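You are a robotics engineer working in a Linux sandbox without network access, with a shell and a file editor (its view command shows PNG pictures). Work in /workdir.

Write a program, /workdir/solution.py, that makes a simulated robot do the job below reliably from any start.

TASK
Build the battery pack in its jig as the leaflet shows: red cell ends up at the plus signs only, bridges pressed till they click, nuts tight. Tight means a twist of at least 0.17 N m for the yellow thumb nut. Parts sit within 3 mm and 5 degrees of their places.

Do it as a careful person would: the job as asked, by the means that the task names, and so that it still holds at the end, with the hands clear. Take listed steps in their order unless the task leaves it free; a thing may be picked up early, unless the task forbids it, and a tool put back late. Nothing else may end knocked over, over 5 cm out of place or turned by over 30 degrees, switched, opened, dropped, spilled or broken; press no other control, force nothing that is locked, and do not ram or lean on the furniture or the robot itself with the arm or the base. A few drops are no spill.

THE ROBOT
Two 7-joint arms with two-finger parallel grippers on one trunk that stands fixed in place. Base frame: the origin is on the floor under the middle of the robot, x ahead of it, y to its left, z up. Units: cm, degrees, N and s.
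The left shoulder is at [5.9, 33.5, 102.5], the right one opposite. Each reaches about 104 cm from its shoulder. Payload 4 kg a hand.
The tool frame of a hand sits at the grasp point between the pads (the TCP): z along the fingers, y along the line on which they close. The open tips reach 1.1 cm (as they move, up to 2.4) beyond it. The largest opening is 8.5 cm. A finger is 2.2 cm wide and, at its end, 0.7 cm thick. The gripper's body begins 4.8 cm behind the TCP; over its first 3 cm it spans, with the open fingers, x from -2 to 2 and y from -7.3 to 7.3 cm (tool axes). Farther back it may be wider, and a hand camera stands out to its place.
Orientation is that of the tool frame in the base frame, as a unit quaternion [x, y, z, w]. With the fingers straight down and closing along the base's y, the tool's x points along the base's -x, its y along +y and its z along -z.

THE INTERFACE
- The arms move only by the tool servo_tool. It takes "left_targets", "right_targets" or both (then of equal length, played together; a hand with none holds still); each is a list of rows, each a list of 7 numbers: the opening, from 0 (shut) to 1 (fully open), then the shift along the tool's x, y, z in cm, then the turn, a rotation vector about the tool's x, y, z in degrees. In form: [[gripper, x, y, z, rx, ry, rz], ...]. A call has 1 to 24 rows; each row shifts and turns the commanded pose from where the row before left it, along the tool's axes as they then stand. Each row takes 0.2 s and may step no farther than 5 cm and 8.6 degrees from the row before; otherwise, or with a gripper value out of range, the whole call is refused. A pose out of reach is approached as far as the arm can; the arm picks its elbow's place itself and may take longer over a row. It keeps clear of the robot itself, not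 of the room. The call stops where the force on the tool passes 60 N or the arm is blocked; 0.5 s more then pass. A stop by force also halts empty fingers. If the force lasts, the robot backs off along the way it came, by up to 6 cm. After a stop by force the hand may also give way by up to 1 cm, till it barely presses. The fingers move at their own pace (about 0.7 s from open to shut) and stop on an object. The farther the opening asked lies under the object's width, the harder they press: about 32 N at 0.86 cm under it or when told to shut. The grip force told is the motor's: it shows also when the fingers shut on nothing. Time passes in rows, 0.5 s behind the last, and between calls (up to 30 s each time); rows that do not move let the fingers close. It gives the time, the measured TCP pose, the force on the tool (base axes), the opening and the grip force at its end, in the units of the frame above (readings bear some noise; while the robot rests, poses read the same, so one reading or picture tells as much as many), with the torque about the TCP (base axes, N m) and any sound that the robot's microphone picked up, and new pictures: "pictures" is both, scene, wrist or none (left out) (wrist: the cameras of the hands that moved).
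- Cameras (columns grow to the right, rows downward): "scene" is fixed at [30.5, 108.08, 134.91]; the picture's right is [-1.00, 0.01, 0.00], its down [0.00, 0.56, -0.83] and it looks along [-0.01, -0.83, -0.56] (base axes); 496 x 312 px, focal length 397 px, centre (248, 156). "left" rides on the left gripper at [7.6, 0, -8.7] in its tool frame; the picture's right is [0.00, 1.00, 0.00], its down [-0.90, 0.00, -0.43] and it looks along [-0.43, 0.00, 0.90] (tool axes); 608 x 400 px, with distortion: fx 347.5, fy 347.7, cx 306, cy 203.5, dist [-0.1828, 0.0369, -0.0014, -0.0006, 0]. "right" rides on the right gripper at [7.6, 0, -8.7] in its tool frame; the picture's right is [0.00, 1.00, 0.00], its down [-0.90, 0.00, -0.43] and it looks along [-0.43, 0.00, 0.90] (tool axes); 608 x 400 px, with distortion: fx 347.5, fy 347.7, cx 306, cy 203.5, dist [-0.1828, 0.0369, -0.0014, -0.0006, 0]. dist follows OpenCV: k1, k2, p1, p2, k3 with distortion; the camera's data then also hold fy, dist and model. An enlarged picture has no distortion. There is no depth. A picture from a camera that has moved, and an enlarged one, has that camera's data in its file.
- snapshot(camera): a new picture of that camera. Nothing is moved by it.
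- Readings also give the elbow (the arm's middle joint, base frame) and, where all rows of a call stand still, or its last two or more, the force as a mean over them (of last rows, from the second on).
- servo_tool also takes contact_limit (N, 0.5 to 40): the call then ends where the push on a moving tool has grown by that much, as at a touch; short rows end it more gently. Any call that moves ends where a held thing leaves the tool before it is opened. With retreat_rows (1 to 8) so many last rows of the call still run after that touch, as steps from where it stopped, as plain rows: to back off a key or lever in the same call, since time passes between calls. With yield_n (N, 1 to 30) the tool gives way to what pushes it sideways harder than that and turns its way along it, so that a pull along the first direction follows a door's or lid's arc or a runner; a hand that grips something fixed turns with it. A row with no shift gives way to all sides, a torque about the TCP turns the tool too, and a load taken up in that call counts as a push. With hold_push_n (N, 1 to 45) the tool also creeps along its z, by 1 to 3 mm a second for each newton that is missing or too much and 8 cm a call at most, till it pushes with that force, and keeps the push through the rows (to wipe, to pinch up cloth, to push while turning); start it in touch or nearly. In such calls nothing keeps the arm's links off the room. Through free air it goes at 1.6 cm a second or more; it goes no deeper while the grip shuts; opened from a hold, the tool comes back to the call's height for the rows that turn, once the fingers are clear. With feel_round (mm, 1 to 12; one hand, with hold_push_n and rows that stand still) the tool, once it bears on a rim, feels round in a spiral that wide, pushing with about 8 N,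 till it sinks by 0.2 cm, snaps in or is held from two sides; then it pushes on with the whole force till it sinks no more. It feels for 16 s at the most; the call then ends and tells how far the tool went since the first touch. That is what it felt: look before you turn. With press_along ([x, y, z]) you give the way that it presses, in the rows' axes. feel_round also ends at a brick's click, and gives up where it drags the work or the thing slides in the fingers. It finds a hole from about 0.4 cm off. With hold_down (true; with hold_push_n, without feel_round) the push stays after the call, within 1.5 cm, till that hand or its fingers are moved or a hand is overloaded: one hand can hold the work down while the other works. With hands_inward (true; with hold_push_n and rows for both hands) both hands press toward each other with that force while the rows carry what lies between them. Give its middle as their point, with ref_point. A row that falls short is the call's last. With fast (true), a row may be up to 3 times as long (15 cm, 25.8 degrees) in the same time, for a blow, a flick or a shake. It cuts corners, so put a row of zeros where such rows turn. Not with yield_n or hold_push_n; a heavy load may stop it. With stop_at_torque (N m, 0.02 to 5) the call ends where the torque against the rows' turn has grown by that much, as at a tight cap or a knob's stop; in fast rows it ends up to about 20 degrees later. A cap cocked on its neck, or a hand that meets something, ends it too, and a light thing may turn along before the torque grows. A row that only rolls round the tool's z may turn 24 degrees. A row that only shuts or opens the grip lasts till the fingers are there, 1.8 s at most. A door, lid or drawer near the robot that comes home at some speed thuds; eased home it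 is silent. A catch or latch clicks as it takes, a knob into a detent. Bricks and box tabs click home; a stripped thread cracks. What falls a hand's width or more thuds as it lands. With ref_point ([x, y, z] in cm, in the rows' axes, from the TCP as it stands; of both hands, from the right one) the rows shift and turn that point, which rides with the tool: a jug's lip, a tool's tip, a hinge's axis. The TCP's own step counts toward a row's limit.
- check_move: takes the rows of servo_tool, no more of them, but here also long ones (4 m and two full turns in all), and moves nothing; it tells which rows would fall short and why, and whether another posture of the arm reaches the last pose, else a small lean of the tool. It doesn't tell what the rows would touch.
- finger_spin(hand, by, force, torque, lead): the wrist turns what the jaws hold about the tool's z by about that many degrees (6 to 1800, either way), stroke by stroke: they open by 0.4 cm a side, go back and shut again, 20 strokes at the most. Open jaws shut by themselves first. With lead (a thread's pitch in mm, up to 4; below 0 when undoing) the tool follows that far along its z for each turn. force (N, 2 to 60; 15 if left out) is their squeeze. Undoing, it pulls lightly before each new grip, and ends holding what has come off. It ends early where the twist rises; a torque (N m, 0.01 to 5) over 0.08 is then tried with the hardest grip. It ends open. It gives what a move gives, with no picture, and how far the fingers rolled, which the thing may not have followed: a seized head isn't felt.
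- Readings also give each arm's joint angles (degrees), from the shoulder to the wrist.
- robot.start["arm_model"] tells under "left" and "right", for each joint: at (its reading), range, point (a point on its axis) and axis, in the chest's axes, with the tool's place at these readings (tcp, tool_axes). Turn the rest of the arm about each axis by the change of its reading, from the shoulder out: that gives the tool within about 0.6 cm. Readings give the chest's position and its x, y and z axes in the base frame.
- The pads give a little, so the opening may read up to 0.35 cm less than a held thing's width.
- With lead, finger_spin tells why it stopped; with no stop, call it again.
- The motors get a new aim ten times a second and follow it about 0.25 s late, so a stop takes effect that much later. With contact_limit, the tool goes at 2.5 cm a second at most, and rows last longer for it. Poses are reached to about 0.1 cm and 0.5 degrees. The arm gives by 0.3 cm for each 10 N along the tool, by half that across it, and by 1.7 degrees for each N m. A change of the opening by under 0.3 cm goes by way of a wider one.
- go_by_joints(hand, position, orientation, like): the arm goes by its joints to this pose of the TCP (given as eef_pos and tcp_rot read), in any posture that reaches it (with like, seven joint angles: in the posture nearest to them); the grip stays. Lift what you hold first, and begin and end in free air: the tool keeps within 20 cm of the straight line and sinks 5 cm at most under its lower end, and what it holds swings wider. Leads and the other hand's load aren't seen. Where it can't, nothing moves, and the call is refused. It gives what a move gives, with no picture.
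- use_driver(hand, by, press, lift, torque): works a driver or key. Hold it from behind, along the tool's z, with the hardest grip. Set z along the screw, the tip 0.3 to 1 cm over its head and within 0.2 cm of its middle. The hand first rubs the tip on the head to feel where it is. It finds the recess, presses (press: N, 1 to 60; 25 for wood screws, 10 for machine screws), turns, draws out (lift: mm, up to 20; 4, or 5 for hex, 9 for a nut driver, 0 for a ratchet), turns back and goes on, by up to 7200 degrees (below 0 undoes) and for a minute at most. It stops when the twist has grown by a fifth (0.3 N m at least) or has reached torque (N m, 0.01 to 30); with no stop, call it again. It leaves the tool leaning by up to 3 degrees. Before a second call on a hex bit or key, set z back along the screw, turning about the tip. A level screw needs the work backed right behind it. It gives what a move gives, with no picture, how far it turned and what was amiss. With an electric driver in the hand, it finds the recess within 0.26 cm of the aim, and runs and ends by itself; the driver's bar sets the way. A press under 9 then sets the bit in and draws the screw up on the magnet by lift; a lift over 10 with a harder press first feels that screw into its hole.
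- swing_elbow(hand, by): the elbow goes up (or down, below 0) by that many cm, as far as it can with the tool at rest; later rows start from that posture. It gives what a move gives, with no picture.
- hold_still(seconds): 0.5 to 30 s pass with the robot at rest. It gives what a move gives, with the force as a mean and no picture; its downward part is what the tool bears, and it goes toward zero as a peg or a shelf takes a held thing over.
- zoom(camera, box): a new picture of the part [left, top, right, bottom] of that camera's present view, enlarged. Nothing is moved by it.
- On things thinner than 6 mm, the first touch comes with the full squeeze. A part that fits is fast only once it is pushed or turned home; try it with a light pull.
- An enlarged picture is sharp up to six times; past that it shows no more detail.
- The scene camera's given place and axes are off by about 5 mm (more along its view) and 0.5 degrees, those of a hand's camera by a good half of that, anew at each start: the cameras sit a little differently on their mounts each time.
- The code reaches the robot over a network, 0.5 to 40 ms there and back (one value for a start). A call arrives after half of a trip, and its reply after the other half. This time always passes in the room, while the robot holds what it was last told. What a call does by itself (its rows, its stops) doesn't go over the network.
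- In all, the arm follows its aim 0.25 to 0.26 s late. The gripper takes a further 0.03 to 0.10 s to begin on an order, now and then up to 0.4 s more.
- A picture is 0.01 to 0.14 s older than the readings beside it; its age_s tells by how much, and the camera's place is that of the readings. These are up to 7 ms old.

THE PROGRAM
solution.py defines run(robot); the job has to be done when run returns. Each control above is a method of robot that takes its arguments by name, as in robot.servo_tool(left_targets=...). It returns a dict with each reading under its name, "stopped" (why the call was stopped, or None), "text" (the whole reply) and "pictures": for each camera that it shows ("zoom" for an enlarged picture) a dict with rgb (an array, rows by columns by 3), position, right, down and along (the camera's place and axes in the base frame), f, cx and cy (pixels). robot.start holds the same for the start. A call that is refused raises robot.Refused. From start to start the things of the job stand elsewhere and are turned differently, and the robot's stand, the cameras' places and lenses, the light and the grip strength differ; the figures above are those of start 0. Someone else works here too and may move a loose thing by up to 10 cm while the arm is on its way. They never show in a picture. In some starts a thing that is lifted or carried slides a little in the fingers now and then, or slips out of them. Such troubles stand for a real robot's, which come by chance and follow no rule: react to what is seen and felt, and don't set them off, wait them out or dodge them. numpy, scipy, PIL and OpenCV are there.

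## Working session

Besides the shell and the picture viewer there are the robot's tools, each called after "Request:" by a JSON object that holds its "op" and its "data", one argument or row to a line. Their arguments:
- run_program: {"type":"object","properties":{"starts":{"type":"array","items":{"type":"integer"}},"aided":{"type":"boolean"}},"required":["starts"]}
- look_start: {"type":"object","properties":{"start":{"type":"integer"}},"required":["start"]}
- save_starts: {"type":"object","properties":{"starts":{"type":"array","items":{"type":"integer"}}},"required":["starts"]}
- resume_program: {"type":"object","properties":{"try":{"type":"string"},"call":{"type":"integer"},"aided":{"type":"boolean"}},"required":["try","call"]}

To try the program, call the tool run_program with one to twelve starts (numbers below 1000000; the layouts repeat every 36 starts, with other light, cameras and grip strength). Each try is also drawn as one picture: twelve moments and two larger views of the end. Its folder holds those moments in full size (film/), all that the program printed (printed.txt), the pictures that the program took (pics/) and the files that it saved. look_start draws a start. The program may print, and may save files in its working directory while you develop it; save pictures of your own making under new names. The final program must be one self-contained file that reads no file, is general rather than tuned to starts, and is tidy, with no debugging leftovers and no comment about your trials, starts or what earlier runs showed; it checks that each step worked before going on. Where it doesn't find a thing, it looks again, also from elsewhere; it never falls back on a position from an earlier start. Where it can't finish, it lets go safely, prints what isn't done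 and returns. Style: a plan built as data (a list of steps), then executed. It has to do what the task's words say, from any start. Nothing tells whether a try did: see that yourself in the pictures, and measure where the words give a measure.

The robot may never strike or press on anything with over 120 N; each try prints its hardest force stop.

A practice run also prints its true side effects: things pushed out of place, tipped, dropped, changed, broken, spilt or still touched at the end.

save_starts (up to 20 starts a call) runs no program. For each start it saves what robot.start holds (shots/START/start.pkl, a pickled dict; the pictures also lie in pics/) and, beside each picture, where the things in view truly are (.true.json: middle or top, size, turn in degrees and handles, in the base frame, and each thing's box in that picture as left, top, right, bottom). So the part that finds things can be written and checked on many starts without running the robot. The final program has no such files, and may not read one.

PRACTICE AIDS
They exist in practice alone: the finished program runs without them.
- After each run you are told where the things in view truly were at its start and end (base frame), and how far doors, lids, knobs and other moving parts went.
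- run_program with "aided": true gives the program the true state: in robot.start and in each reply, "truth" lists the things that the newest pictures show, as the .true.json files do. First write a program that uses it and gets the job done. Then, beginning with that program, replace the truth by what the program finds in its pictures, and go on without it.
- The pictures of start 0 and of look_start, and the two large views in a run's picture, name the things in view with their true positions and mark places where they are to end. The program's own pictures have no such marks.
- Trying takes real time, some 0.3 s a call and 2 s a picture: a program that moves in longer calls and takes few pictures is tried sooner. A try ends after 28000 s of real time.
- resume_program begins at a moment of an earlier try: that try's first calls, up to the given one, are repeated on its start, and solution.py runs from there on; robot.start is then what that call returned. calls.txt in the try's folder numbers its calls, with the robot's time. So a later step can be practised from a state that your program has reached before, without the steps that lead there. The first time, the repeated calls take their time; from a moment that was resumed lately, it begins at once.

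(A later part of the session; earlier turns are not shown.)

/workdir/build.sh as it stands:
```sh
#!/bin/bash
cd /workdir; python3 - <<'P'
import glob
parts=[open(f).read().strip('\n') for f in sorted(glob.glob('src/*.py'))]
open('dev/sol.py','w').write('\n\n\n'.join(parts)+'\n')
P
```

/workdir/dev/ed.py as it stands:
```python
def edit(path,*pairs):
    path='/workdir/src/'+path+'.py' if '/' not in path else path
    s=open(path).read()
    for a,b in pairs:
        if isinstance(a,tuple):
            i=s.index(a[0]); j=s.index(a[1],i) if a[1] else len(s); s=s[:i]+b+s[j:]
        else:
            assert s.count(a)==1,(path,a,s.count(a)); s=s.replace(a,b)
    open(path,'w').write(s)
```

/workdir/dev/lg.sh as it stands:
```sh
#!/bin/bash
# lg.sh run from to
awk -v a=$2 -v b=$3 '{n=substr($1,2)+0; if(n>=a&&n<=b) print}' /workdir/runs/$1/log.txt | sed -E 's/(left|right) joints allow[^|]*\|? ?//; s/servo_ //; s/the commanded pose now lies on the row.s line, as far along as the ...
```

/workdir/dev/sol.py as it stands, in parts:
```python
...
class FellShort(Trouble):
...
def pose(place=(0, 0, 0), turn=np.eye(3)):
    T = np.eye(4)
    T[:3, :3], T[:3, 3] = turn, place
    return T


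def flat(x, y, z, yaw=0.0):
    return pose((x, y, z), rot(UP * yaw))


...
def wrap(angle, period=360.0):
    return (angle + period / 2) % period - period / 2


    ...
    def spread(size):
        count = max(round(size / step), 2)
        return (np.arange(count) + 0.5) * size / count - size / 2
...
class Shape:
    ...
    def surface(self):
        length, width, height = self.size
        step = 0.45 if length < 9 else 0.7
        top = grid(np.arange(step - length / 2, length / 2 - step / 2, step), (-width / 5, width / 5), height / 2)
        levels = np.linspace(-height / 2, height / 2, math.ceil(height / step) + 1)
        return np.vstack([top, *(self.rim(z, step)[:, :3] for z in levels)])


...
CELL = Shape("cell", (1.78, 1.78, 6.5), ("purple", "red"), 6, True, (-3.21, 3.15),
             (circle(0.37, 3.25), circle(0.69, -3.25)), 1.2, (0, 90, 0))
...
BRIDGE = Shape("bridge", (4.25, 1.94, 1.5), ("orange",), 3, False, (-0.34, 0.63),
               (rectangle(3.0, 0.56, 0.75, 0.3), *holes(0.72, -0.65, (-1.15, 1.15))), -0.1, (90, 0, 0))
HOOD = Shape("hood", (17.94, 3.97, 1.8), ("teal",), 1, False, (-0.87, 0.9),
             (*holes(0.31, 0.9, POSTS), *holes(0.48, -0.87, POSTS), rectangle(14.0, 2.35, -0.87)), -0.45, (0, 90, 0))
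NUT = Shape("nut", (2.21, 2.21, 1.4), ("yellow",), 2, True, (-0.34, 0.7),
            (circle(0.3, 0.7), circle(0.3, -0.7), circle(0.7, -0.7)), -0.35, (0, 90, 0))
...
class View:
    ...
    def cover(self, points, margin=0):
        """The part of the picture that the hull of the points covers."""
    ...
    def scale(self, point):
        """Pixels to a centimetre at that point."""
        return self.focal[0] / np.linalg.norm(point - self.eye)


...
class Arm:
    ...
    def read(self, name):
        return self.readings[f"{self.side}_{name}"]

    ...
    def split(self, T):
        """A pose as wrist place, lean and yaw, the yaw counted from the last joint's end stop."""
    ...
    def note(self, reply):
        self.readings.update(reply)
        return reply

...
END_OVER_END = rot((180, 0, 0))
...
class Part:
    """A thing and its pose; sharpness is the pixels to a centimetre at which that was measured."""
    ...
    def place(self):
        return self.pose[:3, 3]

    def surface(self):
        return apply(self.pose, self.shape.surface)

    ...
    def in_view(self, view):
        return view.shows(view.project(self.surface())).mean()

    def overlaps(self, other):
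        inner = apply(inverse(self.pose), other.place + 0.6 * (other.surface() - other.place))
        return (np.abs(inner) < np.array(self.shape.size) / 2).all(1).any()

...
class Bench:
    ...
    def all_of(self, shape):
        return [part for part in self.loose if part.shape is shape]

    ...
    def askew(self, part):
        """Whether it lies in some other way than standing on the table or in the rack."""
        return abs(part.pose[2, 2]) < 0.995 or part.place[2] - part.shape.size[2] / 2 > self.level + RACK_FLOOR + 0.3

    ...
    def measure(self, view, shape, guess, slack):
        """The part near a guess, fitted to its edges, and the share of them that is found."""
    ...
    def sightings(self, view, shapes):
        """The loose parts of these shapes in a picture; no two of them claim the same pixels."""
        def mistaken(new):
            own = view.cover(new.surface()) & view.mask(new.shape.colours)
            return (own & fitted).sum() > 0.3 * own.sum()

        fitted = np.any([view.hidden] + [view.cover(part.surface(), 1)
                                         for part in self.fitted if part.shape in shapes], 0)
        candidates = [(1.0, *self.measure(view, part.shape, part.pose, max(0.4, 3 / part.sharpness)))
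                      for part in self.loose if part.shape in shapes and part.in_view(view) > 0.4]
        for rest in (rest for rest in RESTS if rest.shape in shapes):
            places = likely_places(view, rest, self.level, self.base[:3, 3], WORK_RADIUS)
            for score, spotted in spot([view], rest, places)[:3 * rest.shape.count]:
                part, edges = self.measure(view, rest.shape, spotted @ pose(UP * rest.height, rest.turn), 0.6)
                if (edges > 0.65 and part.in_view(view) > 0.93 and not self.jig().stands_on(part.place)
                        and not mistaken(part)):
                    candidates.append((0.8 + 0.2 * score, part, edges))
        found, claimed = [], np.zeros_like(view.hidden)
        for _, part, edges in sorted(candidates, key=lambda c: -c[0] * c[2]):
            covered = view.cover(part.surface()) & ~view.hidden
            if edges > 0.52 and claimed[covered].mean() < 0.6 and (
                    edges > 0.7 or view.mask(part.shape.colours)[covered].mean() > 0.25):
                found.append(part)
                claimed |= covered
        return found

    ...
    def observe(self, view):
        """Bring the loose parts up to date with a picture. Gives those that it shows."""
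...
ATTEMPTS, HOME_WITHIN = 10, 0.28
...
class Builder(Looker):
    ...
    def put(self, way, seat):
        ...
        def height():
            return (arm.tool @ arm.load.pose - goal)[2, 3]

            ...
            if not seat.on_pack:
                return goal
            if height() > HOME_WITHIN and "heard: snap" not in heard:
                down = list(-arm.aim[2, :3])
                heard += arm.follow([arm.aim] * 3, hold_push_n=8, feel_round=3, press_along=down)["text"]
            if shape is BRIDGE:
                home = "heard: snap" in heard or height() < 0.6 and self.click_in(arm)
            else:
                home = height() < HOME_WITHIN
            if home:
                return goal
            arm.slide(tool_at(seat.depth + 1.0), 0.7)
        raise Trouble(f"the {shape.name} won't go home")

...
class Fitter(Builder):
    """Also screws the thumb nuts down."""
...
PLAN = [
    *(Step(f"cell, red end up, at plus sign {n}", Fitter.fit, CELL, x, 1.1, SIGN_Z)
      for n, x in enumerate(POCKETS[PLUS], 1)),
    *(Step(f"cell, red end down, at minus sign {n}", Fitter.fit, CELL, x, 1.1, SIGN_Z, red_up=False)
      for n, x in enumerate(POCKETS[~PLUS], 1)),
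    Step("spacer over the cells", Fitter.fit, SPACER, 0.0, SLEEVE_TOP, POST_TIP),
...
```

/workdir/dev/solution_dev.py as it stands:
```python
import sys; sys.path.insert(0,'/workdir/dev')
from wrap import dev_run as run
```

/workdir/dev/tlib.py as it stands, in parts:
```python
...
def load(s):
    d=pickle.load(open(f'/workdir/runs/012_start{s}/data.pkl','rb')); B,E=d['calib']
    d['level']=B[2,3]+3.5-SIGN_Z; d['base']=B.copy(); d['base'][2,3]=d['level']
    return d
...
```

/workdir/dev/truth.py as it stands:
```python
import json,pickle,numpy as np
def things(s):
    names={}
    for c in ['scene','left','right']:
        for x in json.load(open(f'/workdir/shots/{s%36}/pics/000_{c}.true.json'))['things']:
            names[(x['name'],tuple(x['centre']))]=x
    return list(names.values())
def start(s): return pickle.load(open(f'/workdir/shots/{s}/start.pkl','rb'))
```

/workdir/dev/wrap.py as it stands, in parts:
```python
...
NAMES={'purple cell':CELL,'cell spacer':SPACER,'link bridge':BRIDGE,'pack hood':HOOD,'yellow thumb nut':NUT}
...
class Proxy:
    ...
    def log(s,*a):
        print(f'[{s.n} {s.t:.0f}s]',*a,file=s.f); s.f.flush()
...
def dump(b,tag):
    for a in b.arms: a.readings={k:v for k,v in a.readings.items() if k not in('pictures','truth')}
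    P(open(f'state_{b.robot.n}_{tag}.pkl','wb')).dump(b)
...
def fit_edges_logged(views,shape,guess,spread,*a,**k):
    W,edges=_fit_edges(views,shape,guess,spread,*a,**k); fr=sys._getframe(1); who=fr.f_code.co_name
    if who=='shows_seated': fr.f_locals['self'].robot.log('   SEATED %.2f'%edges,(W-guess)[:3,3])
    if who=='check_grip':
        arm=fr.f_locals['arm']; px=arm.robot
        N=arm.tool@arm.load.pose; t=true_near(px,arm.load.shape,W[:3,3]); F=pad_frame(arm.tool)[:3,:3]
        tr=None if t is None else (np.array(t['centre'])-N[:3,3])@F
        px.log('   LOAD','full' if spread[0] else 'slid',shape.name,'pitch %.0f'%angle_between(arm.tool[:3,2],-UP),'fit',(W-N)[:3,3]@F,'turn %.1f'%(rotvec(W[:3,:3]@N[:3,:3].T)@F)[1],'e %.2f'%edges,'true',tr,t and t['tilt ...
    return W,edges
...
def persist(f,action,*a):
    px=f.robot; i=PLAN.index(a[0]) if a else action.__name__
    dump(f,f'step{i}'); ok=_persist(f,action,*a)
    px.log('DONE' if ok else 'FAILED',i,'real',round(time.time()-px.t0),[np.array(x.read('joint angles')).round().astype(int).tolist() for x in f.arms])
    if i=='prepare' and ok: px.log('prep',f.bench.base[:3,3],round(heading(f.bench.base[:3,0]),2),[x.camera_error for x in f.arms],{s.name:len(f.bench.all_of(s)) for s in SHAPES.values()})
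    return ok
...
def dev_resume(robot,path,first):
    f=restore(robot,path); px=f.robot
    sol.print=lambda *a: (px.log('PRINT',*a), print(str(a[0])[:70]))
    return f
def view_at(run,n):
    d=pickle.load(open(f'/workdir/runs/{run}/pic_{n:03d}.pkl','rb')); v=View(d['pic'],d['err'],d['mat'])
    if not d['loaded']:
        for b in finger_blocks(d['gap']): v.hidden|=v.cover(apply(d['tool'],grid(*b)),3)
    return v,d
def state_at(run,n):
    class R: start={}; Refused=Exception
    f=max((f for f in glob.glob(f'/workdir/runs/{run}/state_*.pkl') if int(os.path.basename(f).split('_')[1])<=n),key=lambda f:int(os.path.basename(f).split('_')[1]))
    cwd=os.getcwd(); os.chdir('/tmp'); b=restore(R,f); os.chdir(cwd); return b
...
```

View /workdir/m.png

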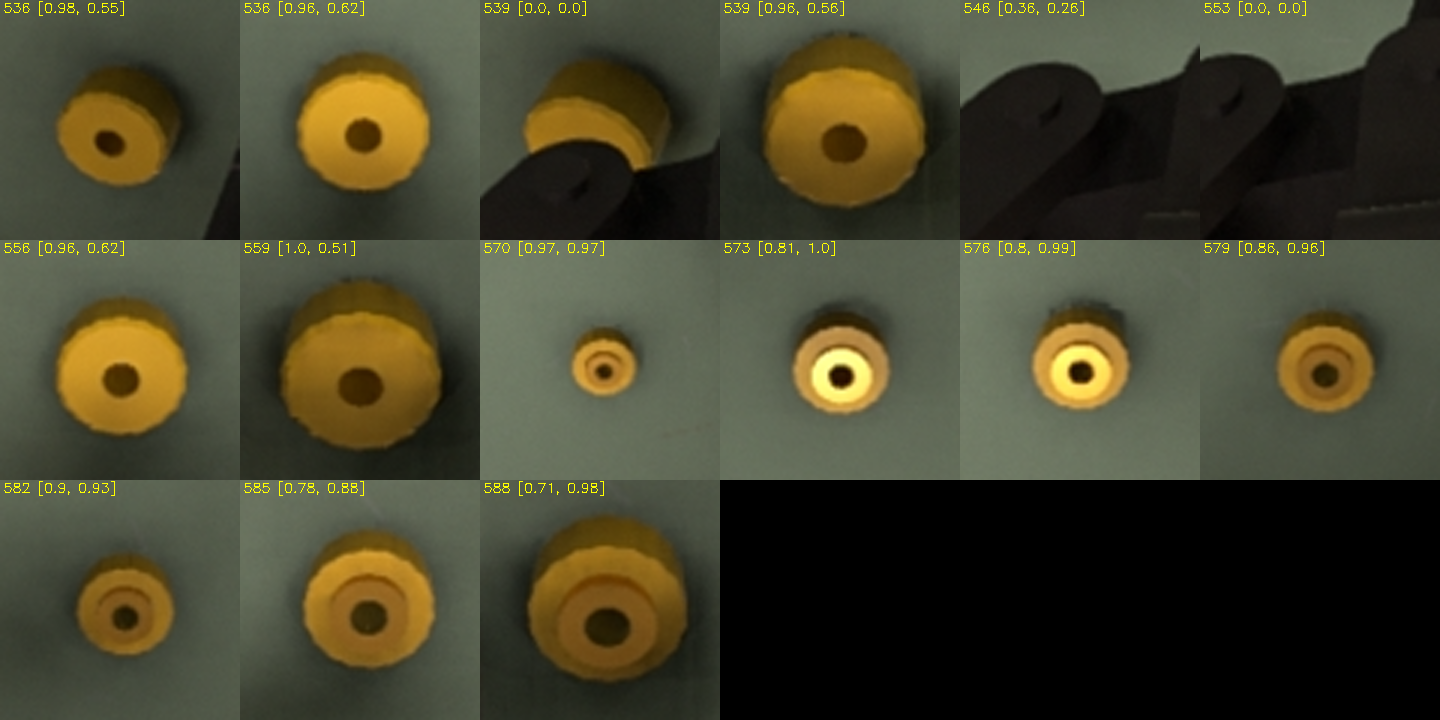

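```bash
cd /workdir; cat > /tmp/faces.py <<'E'
import sys; sys.path.insert(0,'/workdir/dev')
from wrap import *
import glob,re,pickle
out=[]
for r in sorted(glob.glob('runs/02[1-9]_start*')+glob.glob('runs/03[0-3]_start*')):
    run=r[5:]
    ps=sorted(glob.glob(f'{r}/pic_*.pkl'))
    if not ps: continue
    try: f=state_at(run,9999)
    except Exception as e: continue
    b=f.bench
    if b is None: continue
    for k,p in enumerate(ps):
        n=int(p.split('_')[-1][:-4])
        d=pickle.load(open(p,'rb'))
        if not d['truth'] or n<45: continue
        ts=[t for t in d['truth'] if NAMES.get(t['name']) in (NUT,BRIDGE,HOOD) and t['centre'][2]<75.4 and (t['tilt']<4 or t['tilt']>176)]
        ts=[t for t in ts if t['tilt']>90 or k%4==0]
        if not ts: continue
        v,d=view_at(run,n)
        for t in ts:
            shape=NAMES[t['name']]; T=flat(*t['centre'],t['yaw'])
            if Part(shape,T).in_view(v)<0.4: continue
            res=[b.measure(v,shape,T@pose((0,0,0),turn),0.6)[1] for turn in (np.eye(3),END_OVER_END)]
            out.append((run,n,shape.name,t['tilt']>90,*res,v.scale(T[:3,3]),Part(shape,T).in_view(v)))
pickle.dump(out,open('/tmp/faces.pkl','wb'))
E
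time python /tmp/faces.py; python - <<'E'
import pickle,numpy as np
out=pickle.load(open('/tmp/faces.pkl','rb'))
for s in ('nut','bridge','hood'):
    for over in (False,True):
        a=np.array([o[4:] for o in out if o[2]==s and o[3]==over])
        if not len(a): continue
        for name,m in (('all',a[:,:2].max(1)>0.52),('best>.8',a[:,:2].max(1)>0.8),('best>.8,sc>12',(a[:,:2].max(1)>0.8)&(a[:,2]>12))):
            d=(a[:,1]-a[:,0])[m]
            print(s,'over' if over else 'up  ',name,len(d),np.percentile(d,(0,1,10,50,90,99,100)).round(2) if len(d) else '')
E
```

```text
nut up   all 472 [-0.52 -0.49 -0.43 -0.31 -0.17  0.04  0.09]
nut up   best>.8 432 [-0.52 -0.5  -0.43 -0.32 -0.22 -0.    0.05]
nut up   best>.8,sc>12 192 [-0.52 -0.51 -0.45 -0.35 -0.25 -0.04  0.  ]
nut over all 14 [-0.03 -0.03  0.01  0.11  0.22  0.23  0.23]
nut over best>.8 14 [-0.03 -0.03  0.01  0.11  0.22  0.23  0.23]
nut over best>.8,sc>12 12 [0.03 0.03 0.04 0.13 0.22 0.23 0.23]
bridge up   all 605 [-0.66 -0.56 -0.44 -0.33 -0.18 -0.03  0.1 ]
bridge up   best>.8 548 [-0.66 -0.56 -0.46 -0.33 -0.2  -0.08 -0.03]
bridge up   best>.8,sc>12 275 [-0.66 -0.59 -0.51 -0.37 -0.29 -0.19 -0.07]
bridge over all 33 [0.02 0.02 0.07 0.2  0.27 0.31 0.32]
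bridge over best>.8 24 [0.02 0.04 0.09 0.21 0.27 0.32 0.32]
bridge over best>.8,sc>12 21 [0.02 0.04 0.09 0.21 0.27 0.32 0.32]
hood up   all 219 [-0.57 -0.55 -0.49 -0.43 -0.26 -0.15  0.14]
hood up   best>.8 193 [-0.57 -0.55 -0.49 -0.44 -0.34 -0.22 -0.14]
hood up   best>.8,sc>12 101 [-0.55 -0.54 -0.49 -0.44 -0.37 -0.32 -0.29]
hood over all 37 [0.01 0.01 0.05 0.15 0.19 0.21 0.22]
hood over best>.8 37 [0.01 0.01 0.05 0.15 0.19 0.21 0.22]
hood over best>.8,sc>12 30 [0.07 0.07 0.09 0.15 0.2  0.22 0.22]
real	0m48.757s
user	0m54.400s
sys	0m2.631s
```

```bash
cd /workdir; cat > /tmp/e.py <<'E'
import sys; sys.path.insert(0,'/workdir/dev')
from ed import edit
edit('80_building',
('''                home = height() < HOME_WITHIN
''','''                home = (-0.4 if shape is NUT else -math.inf) < height() < HOME_WITHIN
'''))
edit('50_bench',
('''        fitted = np.any([view.hidden]''','''        def credit(new, edges):
            """It takes a clear picture to show that a part has another face up than was thought."""
            thought = next((part.pose[2, 2] for part in self.all_of(new.shape) if part.overlaps(new)), 1.0)
            return 1.0 if new.shape is CELL or abs(new.pose[2, 2] - thought) < 0.5 else 0.93 * (edges > 0.8)

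        fitted = np.any([view.hidden]'''),
('''        found, claimed = [], np.zeros_like(view.hidden)
        for _, part, edges in sorted(candidates, key=lambda c: -c[0] * c[2]):
            covered = view.cover(part.surface()) & ~view.hidden
            if edges > 0.52 and claimed''','''        candidates += [(weight, *self.measure(view, part.shape, part.pose @ pose(turn=END_OVER_END), 0.6))
                       for weight, part, _ in candidates if part.shape in (BRIDGE, HOOD, NUT) and not self.askew(part)]
        candidates = [(weight * edges * credit(part, edges), part, edges) for weight, part, edges in candidates]
        found, claimed = [], np.zeros_like(view.hidden)
        for merit, part, edges in sorted(candidates, key=lambda candidate: -candidate[0]):
            covered = view.cover(part.surface()) & ~view.hidden
            if merit and edges > 0.52 and claimed'''))
edit('/workdir/dev/wrap.py',
("px.log('   LOAD','full' if spread[0] else 'slid'","px.log('   LOAD','full' if spread[0] else 'slid' if spread[2]>1 else 'stay'"))
E
python /tmp/e.py; ./build.sh
cat > /tmp/replay.py <<'E'
# replay observe() over the looks of logged runs; report face changes
import sys; sys.path.insert(0,'/workdir/dev')
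from wrap import *
import glob,re,time
for run in sys.argv[1:]:
    L=open(f'runs/{run}/log.txt').read().split('\n'); t0=time.time(); k=0; last=None
    for l in L:
        if 'follow_part>look snapshot' in l or 'tour>view_at snapshot' in l:
            n=int(l.split()[0][1:])
            sp=max(int(os.path.basename(f).split('_')[1]) for f in glob.glob(f'runs/{run}/state_*.pkl') if int(os.path.basename(f).split('_')[1])<=n)
            if sp!=last: f=state_at(run,n); last=sp
            if f.bench is None: continue
            v,d=view_at(run,n); before={id(p):p.pose[2,2] for p in f.bench.loose}
            for p in f.bench.observe(v):
                if p.shape is not CELL and abs(p.pose[2,2]-before.get(id(p),1))>0.5: print(run,n,p.shape.name,p.place.round(1),before.get(id(p)),'->',p.pose[2,2].round(2))
            k+=1
    print(run,k,'looks',round(time.time()-t0))
E
(python /tmp/replay.py 040_start{160,145,150,153,158,163} > /tmp/r1.txt 2>&1 &  python /tmp/replay.py 023_start127 040_start{167,173,185,188,193,205} > /tmp/r2.txt 2>&1; wait); cat /tmp/r1.txt /tmp/r2.txt
```

```text
040_start160 218 bridge [67.5 11.2 75. ] None -> -1.0
040_start160 352 bridge [71.9 12.1 75. ] None -> -1.0
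040_start160 393 bridge [71.9 12.1 75. ] None -> -1.0
040_start160 436 bridge [71.9 12.1 75. ] None -> -1.0
040_start160 480 bridge [71.8 12.2 75. ] None -> -1.0
040_start160 524 bridge [71.9 12.1 75. ] None -> -1.0
040_start160 561 bridge [71.9 12.1 75. ] None -> -1.0
040_start160 52 looks 28
040_start145 36 looks 21
040_start150 43 looks 27
040_start153 26 looks 13
040_start158 35 looks 19
040_start163 34 looks 19
023_start127 585 nut [ 59.1 -21.   74.9] 1.0 -> -1.0
023_start127 53 looks 32
040_start167 35 looks 18
040_start173 36 looks 19
040_start185 37 looks 18
040_start188 38 looks 17
040_start193 29 looks 10
040_start205 33 looks 14
```

```bash
cd /workdir; ls runs/040_start163 runs/034_start144 runs/040_start160 | grep state | tr '\n' ' '; cat > dev/resume2.py <<'E'
import sys; sys.path.insert(0,'/workdir/dev')
from wrap import *
def go(robot,cases):
    path,steps=min(cases,key=lambda c:dist(robot,c[0]))
    f=dev_resume(robot,path,0); px=f.robot; f.leaflet_slid=getattr(f,'leaflet_slid',False)
    for a in f.arms: a.note(robot.start); a.base[2,3]=f.bench.level
    for i in steps: print(i,sol.persist(f,PLAN[i].action,PLAN[i]))
    sol.persist(f,Fitter.withdraw)
def dist(robot,path):
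    run=path.split('/')[-2]; b=state_at(run,int(os.path.basename(path).split('_')[1]))
    return sum(np.linalg.norm(np.array(a.read('eef_pos'))-robot.start[a.side+'_eef_pos']) for a in b.arms)
E
cat > solution.py <<'E'
import sys; sys.path.insert(0,'/workdir/dev')
import resume2
R='/workdir/runs/'
def run(robot): resume2.go(robot,[(R+'040_start163/state_203_step7.pkl',[7]),(R+'034_start144/state_229_step9.pkl',[9]),(R+'040_start160/state_299_step9.pkl',[9])])
E
```

```text
state_0_stepprepare.pkl state_108_step3.pkl state_128_step4.pkl state_148_step5.pkl state_168_step6.pkl state_188_step7.pkl state_208_step8.pkl state_229_step9.pkl state_261_trouble.pkl state_290_step10.pkl state_311_step11.pkl state_396_step12.pkl state_45_step0.pkl state_482_stepwithdraw.pkl state_67_step1.pkl state_88_step2.pkl state_0_stepprepare.pkl state_105_step3.pkl state_125_step4.pkl state_145_step5.pkl state_166_step6.pkl state_201_step7.pkl state_212_trouble.pkl state_250_step8.pkl state_261_trouble.pkl state_299_step9.pkl state_340_trouble.pkl state_381_trouble.pkl state_424_trouble.pkl state_43_step0.pkl state_468_trouble.pkl state_512_trouble.pkl state_553_trouble.pkl state_555_trouble.pkl state_633_step10.pkl state_64_step1.pkl state_653_step11.pkl state_737_step12.pkl state_823_stepwithdraw.pkl state_84_step2.pkl state_0_stepprepare.pkl state_106_step3.pkl state_126_step4.pkl state_146_step5.pkl state_167_step6.pkl state_203_step7.pkl state_235_trouble.pkl state_255_trouble.pkl state_293_step8.pkl state_314_step9.pkl state_352_step10.pkl state_372_step11.pkl state_44_step0.pkl state_457_step12.pkl state_541_stepwithdraw.pkl state_65_step1.pkl state_85_step2.pkl 
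```

Request:
{"op": "resume_program", "data": {
  "try": "040_start163",
  "call": 203
}}

```text
start 163: the program ran to its end; ended at 343 s after 26 calls; force stops 0; side effects: none; picture: runs/041_start163/film.png
truly, at the start (base frame, cm): purple cell middle [72.6, 10.2, 77.4], turned 28.0 degrees; purple cell middle [68.2, 22.3, 77.8], turned -135.0 degrees; purple cell middle [59.7, 3.9, 77.4], turned 130.0 degrees; purple cell middle [64.3, 18.3, 77.8], turned -135.0 degrees; purple cell middle [60.7, 8.7, 77.4], turned -150.0 degrees; purple cell middle [62.3, 16.3, 77.8], turned -135.0 degrees; cell spacer middle [39.6, 3.1, 74.7], turned -144.0 degrees; pack hood middle [47.0, -3.0, 75.1], turned -123.0 degrees; link bridge middle [76.9, 19.9, 74.9], turned -161.0 degrees; link bridge middle [80.6, 14.7, 74.9], turned -178.0 degrees; link bridge middle [83.3, 0.3, 74.9], turned -113.0 degrees; yellow thumb nut middle [65.2, -19.2, 74.9], turned 134.0 degrees; yellow thumb nut middle [71.4, -12.1, 74.9], turned 25.0 degrees; pack base middle [61.5, -2.8, 79.9], turned -135.0 degrees
truly, at the end (base frame, cm): purple cell middle [59.2, -5.3, 78.5], turned 58.0 degrees; purple cell middle [57.5, -6.9, 78.5], turned -167.0 degrees; purple cell middle [60.8, -3.6, 78.5], turned -150.0 degrees; purple cell middle [62.4, -2.0, 78.5], turned -161.0 degrees; cell spacer middle [61.6, -2.8, 81.7], turned -135.0 degrees; pack hood middle [47.0, -3.0, 75.1], turned -123.0 degrees; link bridge middle [64.9, 0.4, 82.6], turned -135.0 degrees; link bridge middle [80.6, 14.7, 74.9], turned -178.0 degrees; link bridge middle [83.3, 0.3, 74.9], turned -113.0 degrees; yellow thumb nut middle [65.2, -19.2, 74.9], turned 134.0 degrees; yellow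 thumb nut middle [71.4, -12.1, 74.9], turned 25.0 degrees
7 True
```

Request:
{"op": "resume_program", "data": {
  "try": "034_start144",
  "call": 229
}}

```text
start 144: the program ran to its end; ended at 375 s after 26 calls; force stops 0; side effects: none; picture: runs/042_start144/film.png
truly, at the start (base frame, cm): purple cell middle [24.1, 52.9, 77.4], turned 81.0 degrees; purple cell middle [32.5, 54.0, 77.8], turned -90.0 degrees; purple cell middle [26.8, 40.6, 77.4], turned 17.0 degrees; purple cell middle [32.5, 48.4, 77.8], turned -90.0 degrees; purple cell middle [35.6, 42.1, 77.4], turned -64.0 degrees; purple cell middle [32.5, 45.6, 77.8], turned -90.0 degrees; cell spacer middle [23.4, 17.4, 74.7], turned 86.0 degrees; pack hood middle [34.2, 18.2, 75.1], turned -78.0 degrees; link bridge middle [42.3, 47.9, 74.9], turned -52.0 degrees; link bridge middle [45.2, 56.2, 74.9], turned 50.0 degrees; link bridge middle [50.7, 58.3, 74.9], turned 95.0 degrees; yellow thumb nut middle [43.8, 15.3, 74.9], turned 175.0 degrees; yellow thumb nut middle [48.1, 10.3, 74.9], turned 61.0 degrees; pack base middle [45.5, 31.5, 79.9], turned -90.0 degrees; leaflet middle [74.3, 28.9, 87.5], turned -100.0 degrees
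truly, at the end (base frame, cm): cell spacer middle [45.5, 31.6, 81.7], turned 90.0 degrees; pack hood middle [34.2, 18.2, 75.1], turned -78.0 degrees; link bridge middle [45.6, 36.2, 82.6], turned -90.0 degrees; link bridge middle [45.5, 31.6, 82.6], turned 90.0 degrees; link bridge middle [45.5, 27.0, 82.6], turned 91.0 degrees; yellow thumb nut middle [43.8, 15.3, 74.9], turned 175.0 degrees; yellow thumb nut middle [48.1, 10.3, 74.9], turned 61.0 degrees; brown return box left back ear middle [40.5, -77.8, 74.1], turned to 0.0 degrees (shut 90.0, open 0.0); brown return box left side middle [29.3, -77.8, 74.1], turned to 0.0 degrees (shut 90.0, open 0.0); brown return box left front ear middle [18.1, -77.8, 74.1], turned to -0.0 degrees (shut 90.0, open 0.0); brown return box back wall middle [40.6, -90.5, 74.1], turned to -0.0 degrees (shut 90.0, open 0.0); brown return box middle [29.3, -90.5, 74.1], turned -90.0 degrees
truly, parts that move: brown return box left back ear turns from 90 (shut) to 0 (open) degrees: 0 at the start, 0 to 0 on the way, 0 at the end; brown return box left side turns from 90 (shut) to 0 (open) degrees: 0 at the start, 0 to 0 on the way, 0 at the end; brown return box left front ear turns from 90 (shut) to 0 (open) degrees: -0 at the start, -0 to -0 on the way, -0 at the end; brown return box back wall turns from 90 (shut) to 0 (open) degrees: -0 at the start, -0 to -0 on the way, -0 at the end
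9 True
```

Request:
{"op": "resume_program", "data": {
  "try": "040_start160",
  "call": 299
}}

```text
start 160: the program ran to its end; ended at 579 s after 68 calls; force stops 0; side effects: none; picture: runs/043_start160/film.png
truly, at the start (base frame, cm): purple cell middle [59.9, 22.3, 77.4], turned -172.0 degrees; purple cell middle [68.2, 22.3, 77.8], turned -135.0 degrees; purple cell middle [58.1, 4.2, 77.4], turned 46.0 degrees; purple cell middle [64.3, 18.3, 77.8], turned -135.0 degrees; purple cell middle [62.5, 5.9, 77.4], turned -109.0 degrees; purple cell middle [62.3, 16.3, 77.8], turned -135.0 degrees; cell spacer middle [35.0, -1.1, 74.7], turned -143.0 degrees; pack hood middle [46.2, -5.2, 75.1], turned -156.0 degrees; link bridge middle [71.5, 10.1, 74.9], turned -25.0 degrees; link bridge middle [78.9, 2.1, 74.9], turned 70.0 degrees; link bridge middle [81.8, 19.3, 74.7], turned 35.0 degrees; yellow thumb nut middle [65.1, -7.2, 74.9], turned 103.0 degrees; yellow thumb nut middle [55.3, -18.0, 74.9], turned -3.0 degrees; pack base middle [61.5, -2.8, 79.9], turned -135.0 degrees; leaflet middle [80.7, -21.6, 87.5], turned -133.0 degrees
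truly, at the end (base frame, cm): purple cell middle [57.5, -6.9, 78.6], turned -167.0 degrees; cell spacer middle [61.5, -2.9, 81.7], turned -135.0 degrees; pack hood middle [46.2, -5.2, 75.1], turned -156.0 degrees; link bridge middle [58.3, -6.1, 82.6], turned 45.0 degrees; link bridge middle [61.5, -2.9, 82.6], turned 45.0 degrees; link bridge middle [64.8, 0.4, 82.6], turned 45.0 degrees; yellow thumb nut middle [65.1, -7.2, 74.9], turned 103.0 degrees; yellow thumb nut middle [55.3, -18.0, 74.9], turned -3.0 degrees
9 True
```

```bash
cd /workdir; for r in 041_start163 042_start144; do dev/lg.sh $r 0 999 M | grep -E 'put |click|LOAD|SEAT|PRINT' | cut -c1-200; done; dev/lg.sh 043_start160 0 999 | grep -E 'click|LOAD|SEAT|PRINT|take>|let_go>|heard' | cut -c1-200
```

```text
[216 324s] LOAD stay bridge pitch 0 fit [ 0. -0.04 -0.04] turn 0.0 e 0.83 true None None
[216 324s] LOAD slid bridge pitch 0 fit [ 0. -0.04 -0.04] turn 0.0 e 0.81 true None None
[216 324s] LOAD full bridge pitch 0 fit [-0.02 -0.04 0.01] turn -6.2 e 0.90 true None None
[217 325s] put l 3 {cl: 4} [64.73,0.53,86.45] F [0.2,-0.3,-0.2] M [0.0,-0.01,-0.01] g 2.01 45.6 
[218 326s] put l 2 {cl: 4} [64.8,0.59,86.1] F [-0.3,-0.1,0.0] M [0.03,-0.02,0.01] g 2.01 44.5 
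[219 328s] put l 11 {cl: 4} [64.84,0.47,85.1] F [0.1,-0.5,0.5] M [-0.01,-0.03,-0.02] g 2.01 45.1 stopped in row 7 : TOUCH; 
[220 330s] put>click_in l 6 {hold_push_n: 15} [64.95,0.38,85.04] F [-3.1,1.0,14.5] M [0.23,-0.15,0.04] g 2.01 44.7 
[221 331s] put>click_in l 4 {hold_push_n: 15} [64.87,0.35,84.94] F [-3.4,0.7,13.8] M [0.32,-0.25,0.0] g 2.01 44.6 heard: snap
[225 335s] SEATED 0.92 [ 0.11 -0.01 0.13]
[242 358s] LOAD stay bridge pitch 0 fit [-0. -0.02 -0.11] turn 0.0 e 0.79 true None None
[242 358s] LOAD slid bridge pitch 0 fit [-0. -0.01 -0.08] turn 0.0 e 0.74 true None None
[242 358s] LOAD full bridge pitch 0 fit [-0.05 -0.01 0.09] turn -2.0 e 0.88 true None None
[243 360s] put l 3 {cl: 4} [45.52,26.8,86.5] F [-0.3,-0.3,-0.2] M [0.01,0.0,-0.01] g 2.0 31.4 
[244 361s] put l 2 {cl: 4} [45.54,26.76,86.06] F [0.1,0.2,-0.4] M [0.01,-0.02,-0.05] g 2.0 31.6 
[245 362s] put l 11 {cl: 4} [45.55,26.79,85.15] F [-0.1,-0.7,0.6] M [0.05,-0.02,0.03] g 2.0 31.9 stopped in row 6 : TOUCH; 
[246 364s] put>click_in l 6 {hold_push_n: 15} [45.62,26.78,85.09] F [-2.0,-0.4,13.6] M [0.32,0.04,0.02] g 2.0 32.0 
[247 366s] put>click_in l 4 {hold_push_n: 15} [45.55,26.67,84.96] F [-2.5,-1.5,13.4] M [0.39,0.12,0.06] g 2.0 32.0 heard: snap
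[251 369s] SEATED 0.87 [ 0.05 -0.02 0.03]
[308 481s] take>grip l 1 [67.92,12.23,76.9] F [0.2,-0.3,0.1] g 4.32 24.7 
[313 491s] LOAD stay bridge pitch 65 fit [-0. 0.01 0.22] turn 0.0 e 0.60 true None None
[313 491s] LOAD slid bridge pitch 65 fit [-0. 0.02 0.22] turn 0.0 e 0.56 true None None
[313 491s] LOAD full bridge pitch 65 fit [0.11 0.04 0.43] turn 3.3 e 0.71 true None None
[317 496s] let_go>grip l 1 [59.96,25.95,76.43] F [0.2,0.4,1.0] g 5.41 0.0 
[331 521s] take>grip r 1 [59.91,21.97,76.87] F [-0.2,-0.1,0.0] g 4.27 25.3 
[336 530s] LOAD stay bridge pitch 57 fit [ 0. -0.02 0.01] turn 0.0 e 0.93 true None None
[336 530s] LOAD slid bridge pitch 57 fit [ 0. -0.02 0.01] turn 0.0 e 0.93 true None None
[336 530s] LOAD full bridge pitch 57 fit [-0.03 0. -0.07] turn 0.8 e 0.99 true None None
[340 535s] let_go>grip r 1 [62.29,27.96,76.74] F [0.4,-0.4,-0.4] g 5.3 0.0 
[352 556s] take>grip l 1 [64.02,28.12,77.32] F [0.6,0.0,0.9] g 1.98 25.4 
[356 564s] LOAD stay bridge pitch 0 fit [0. 0.04 0.05] turn 0.0 e 0.89 true None None
[356 564s] LOAD slid bridge pitch 0 fit [0. 0.05 0.05] turn 0.0 e 0.86 true None None
[356 564s] LOAD full bridge pitch 0 fit [-0.06 0.04 0.13] turn 0.7 e 0.89 true None None
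[359 568s] put l 11 {cl: 4} [58.38,-6.04,84.97] F [0.3,-0.1,0.1] g 1.98 24.7 heard: snap | stopped in row 7 : TOUCH; 
[360 569s] let_go>grip l 1 [58.38,-6.04,84.96] F [0.4,0.7,-0.8] g 3.0 0.1 
[363 571s] SEATED 0.96 [ 0.04 -0.03 0.16]
```

```bash
cd /workdir; cp dev/solution_dev.py solution.py; python dev/lint.py; cp dev/sol.py dev/final_v3.py
```

```text
UNDEFINED top x
UNDEFINED top y
UNDEFINED top angle
UNDEFINED top z
unknown attrs set()
long lines []
```

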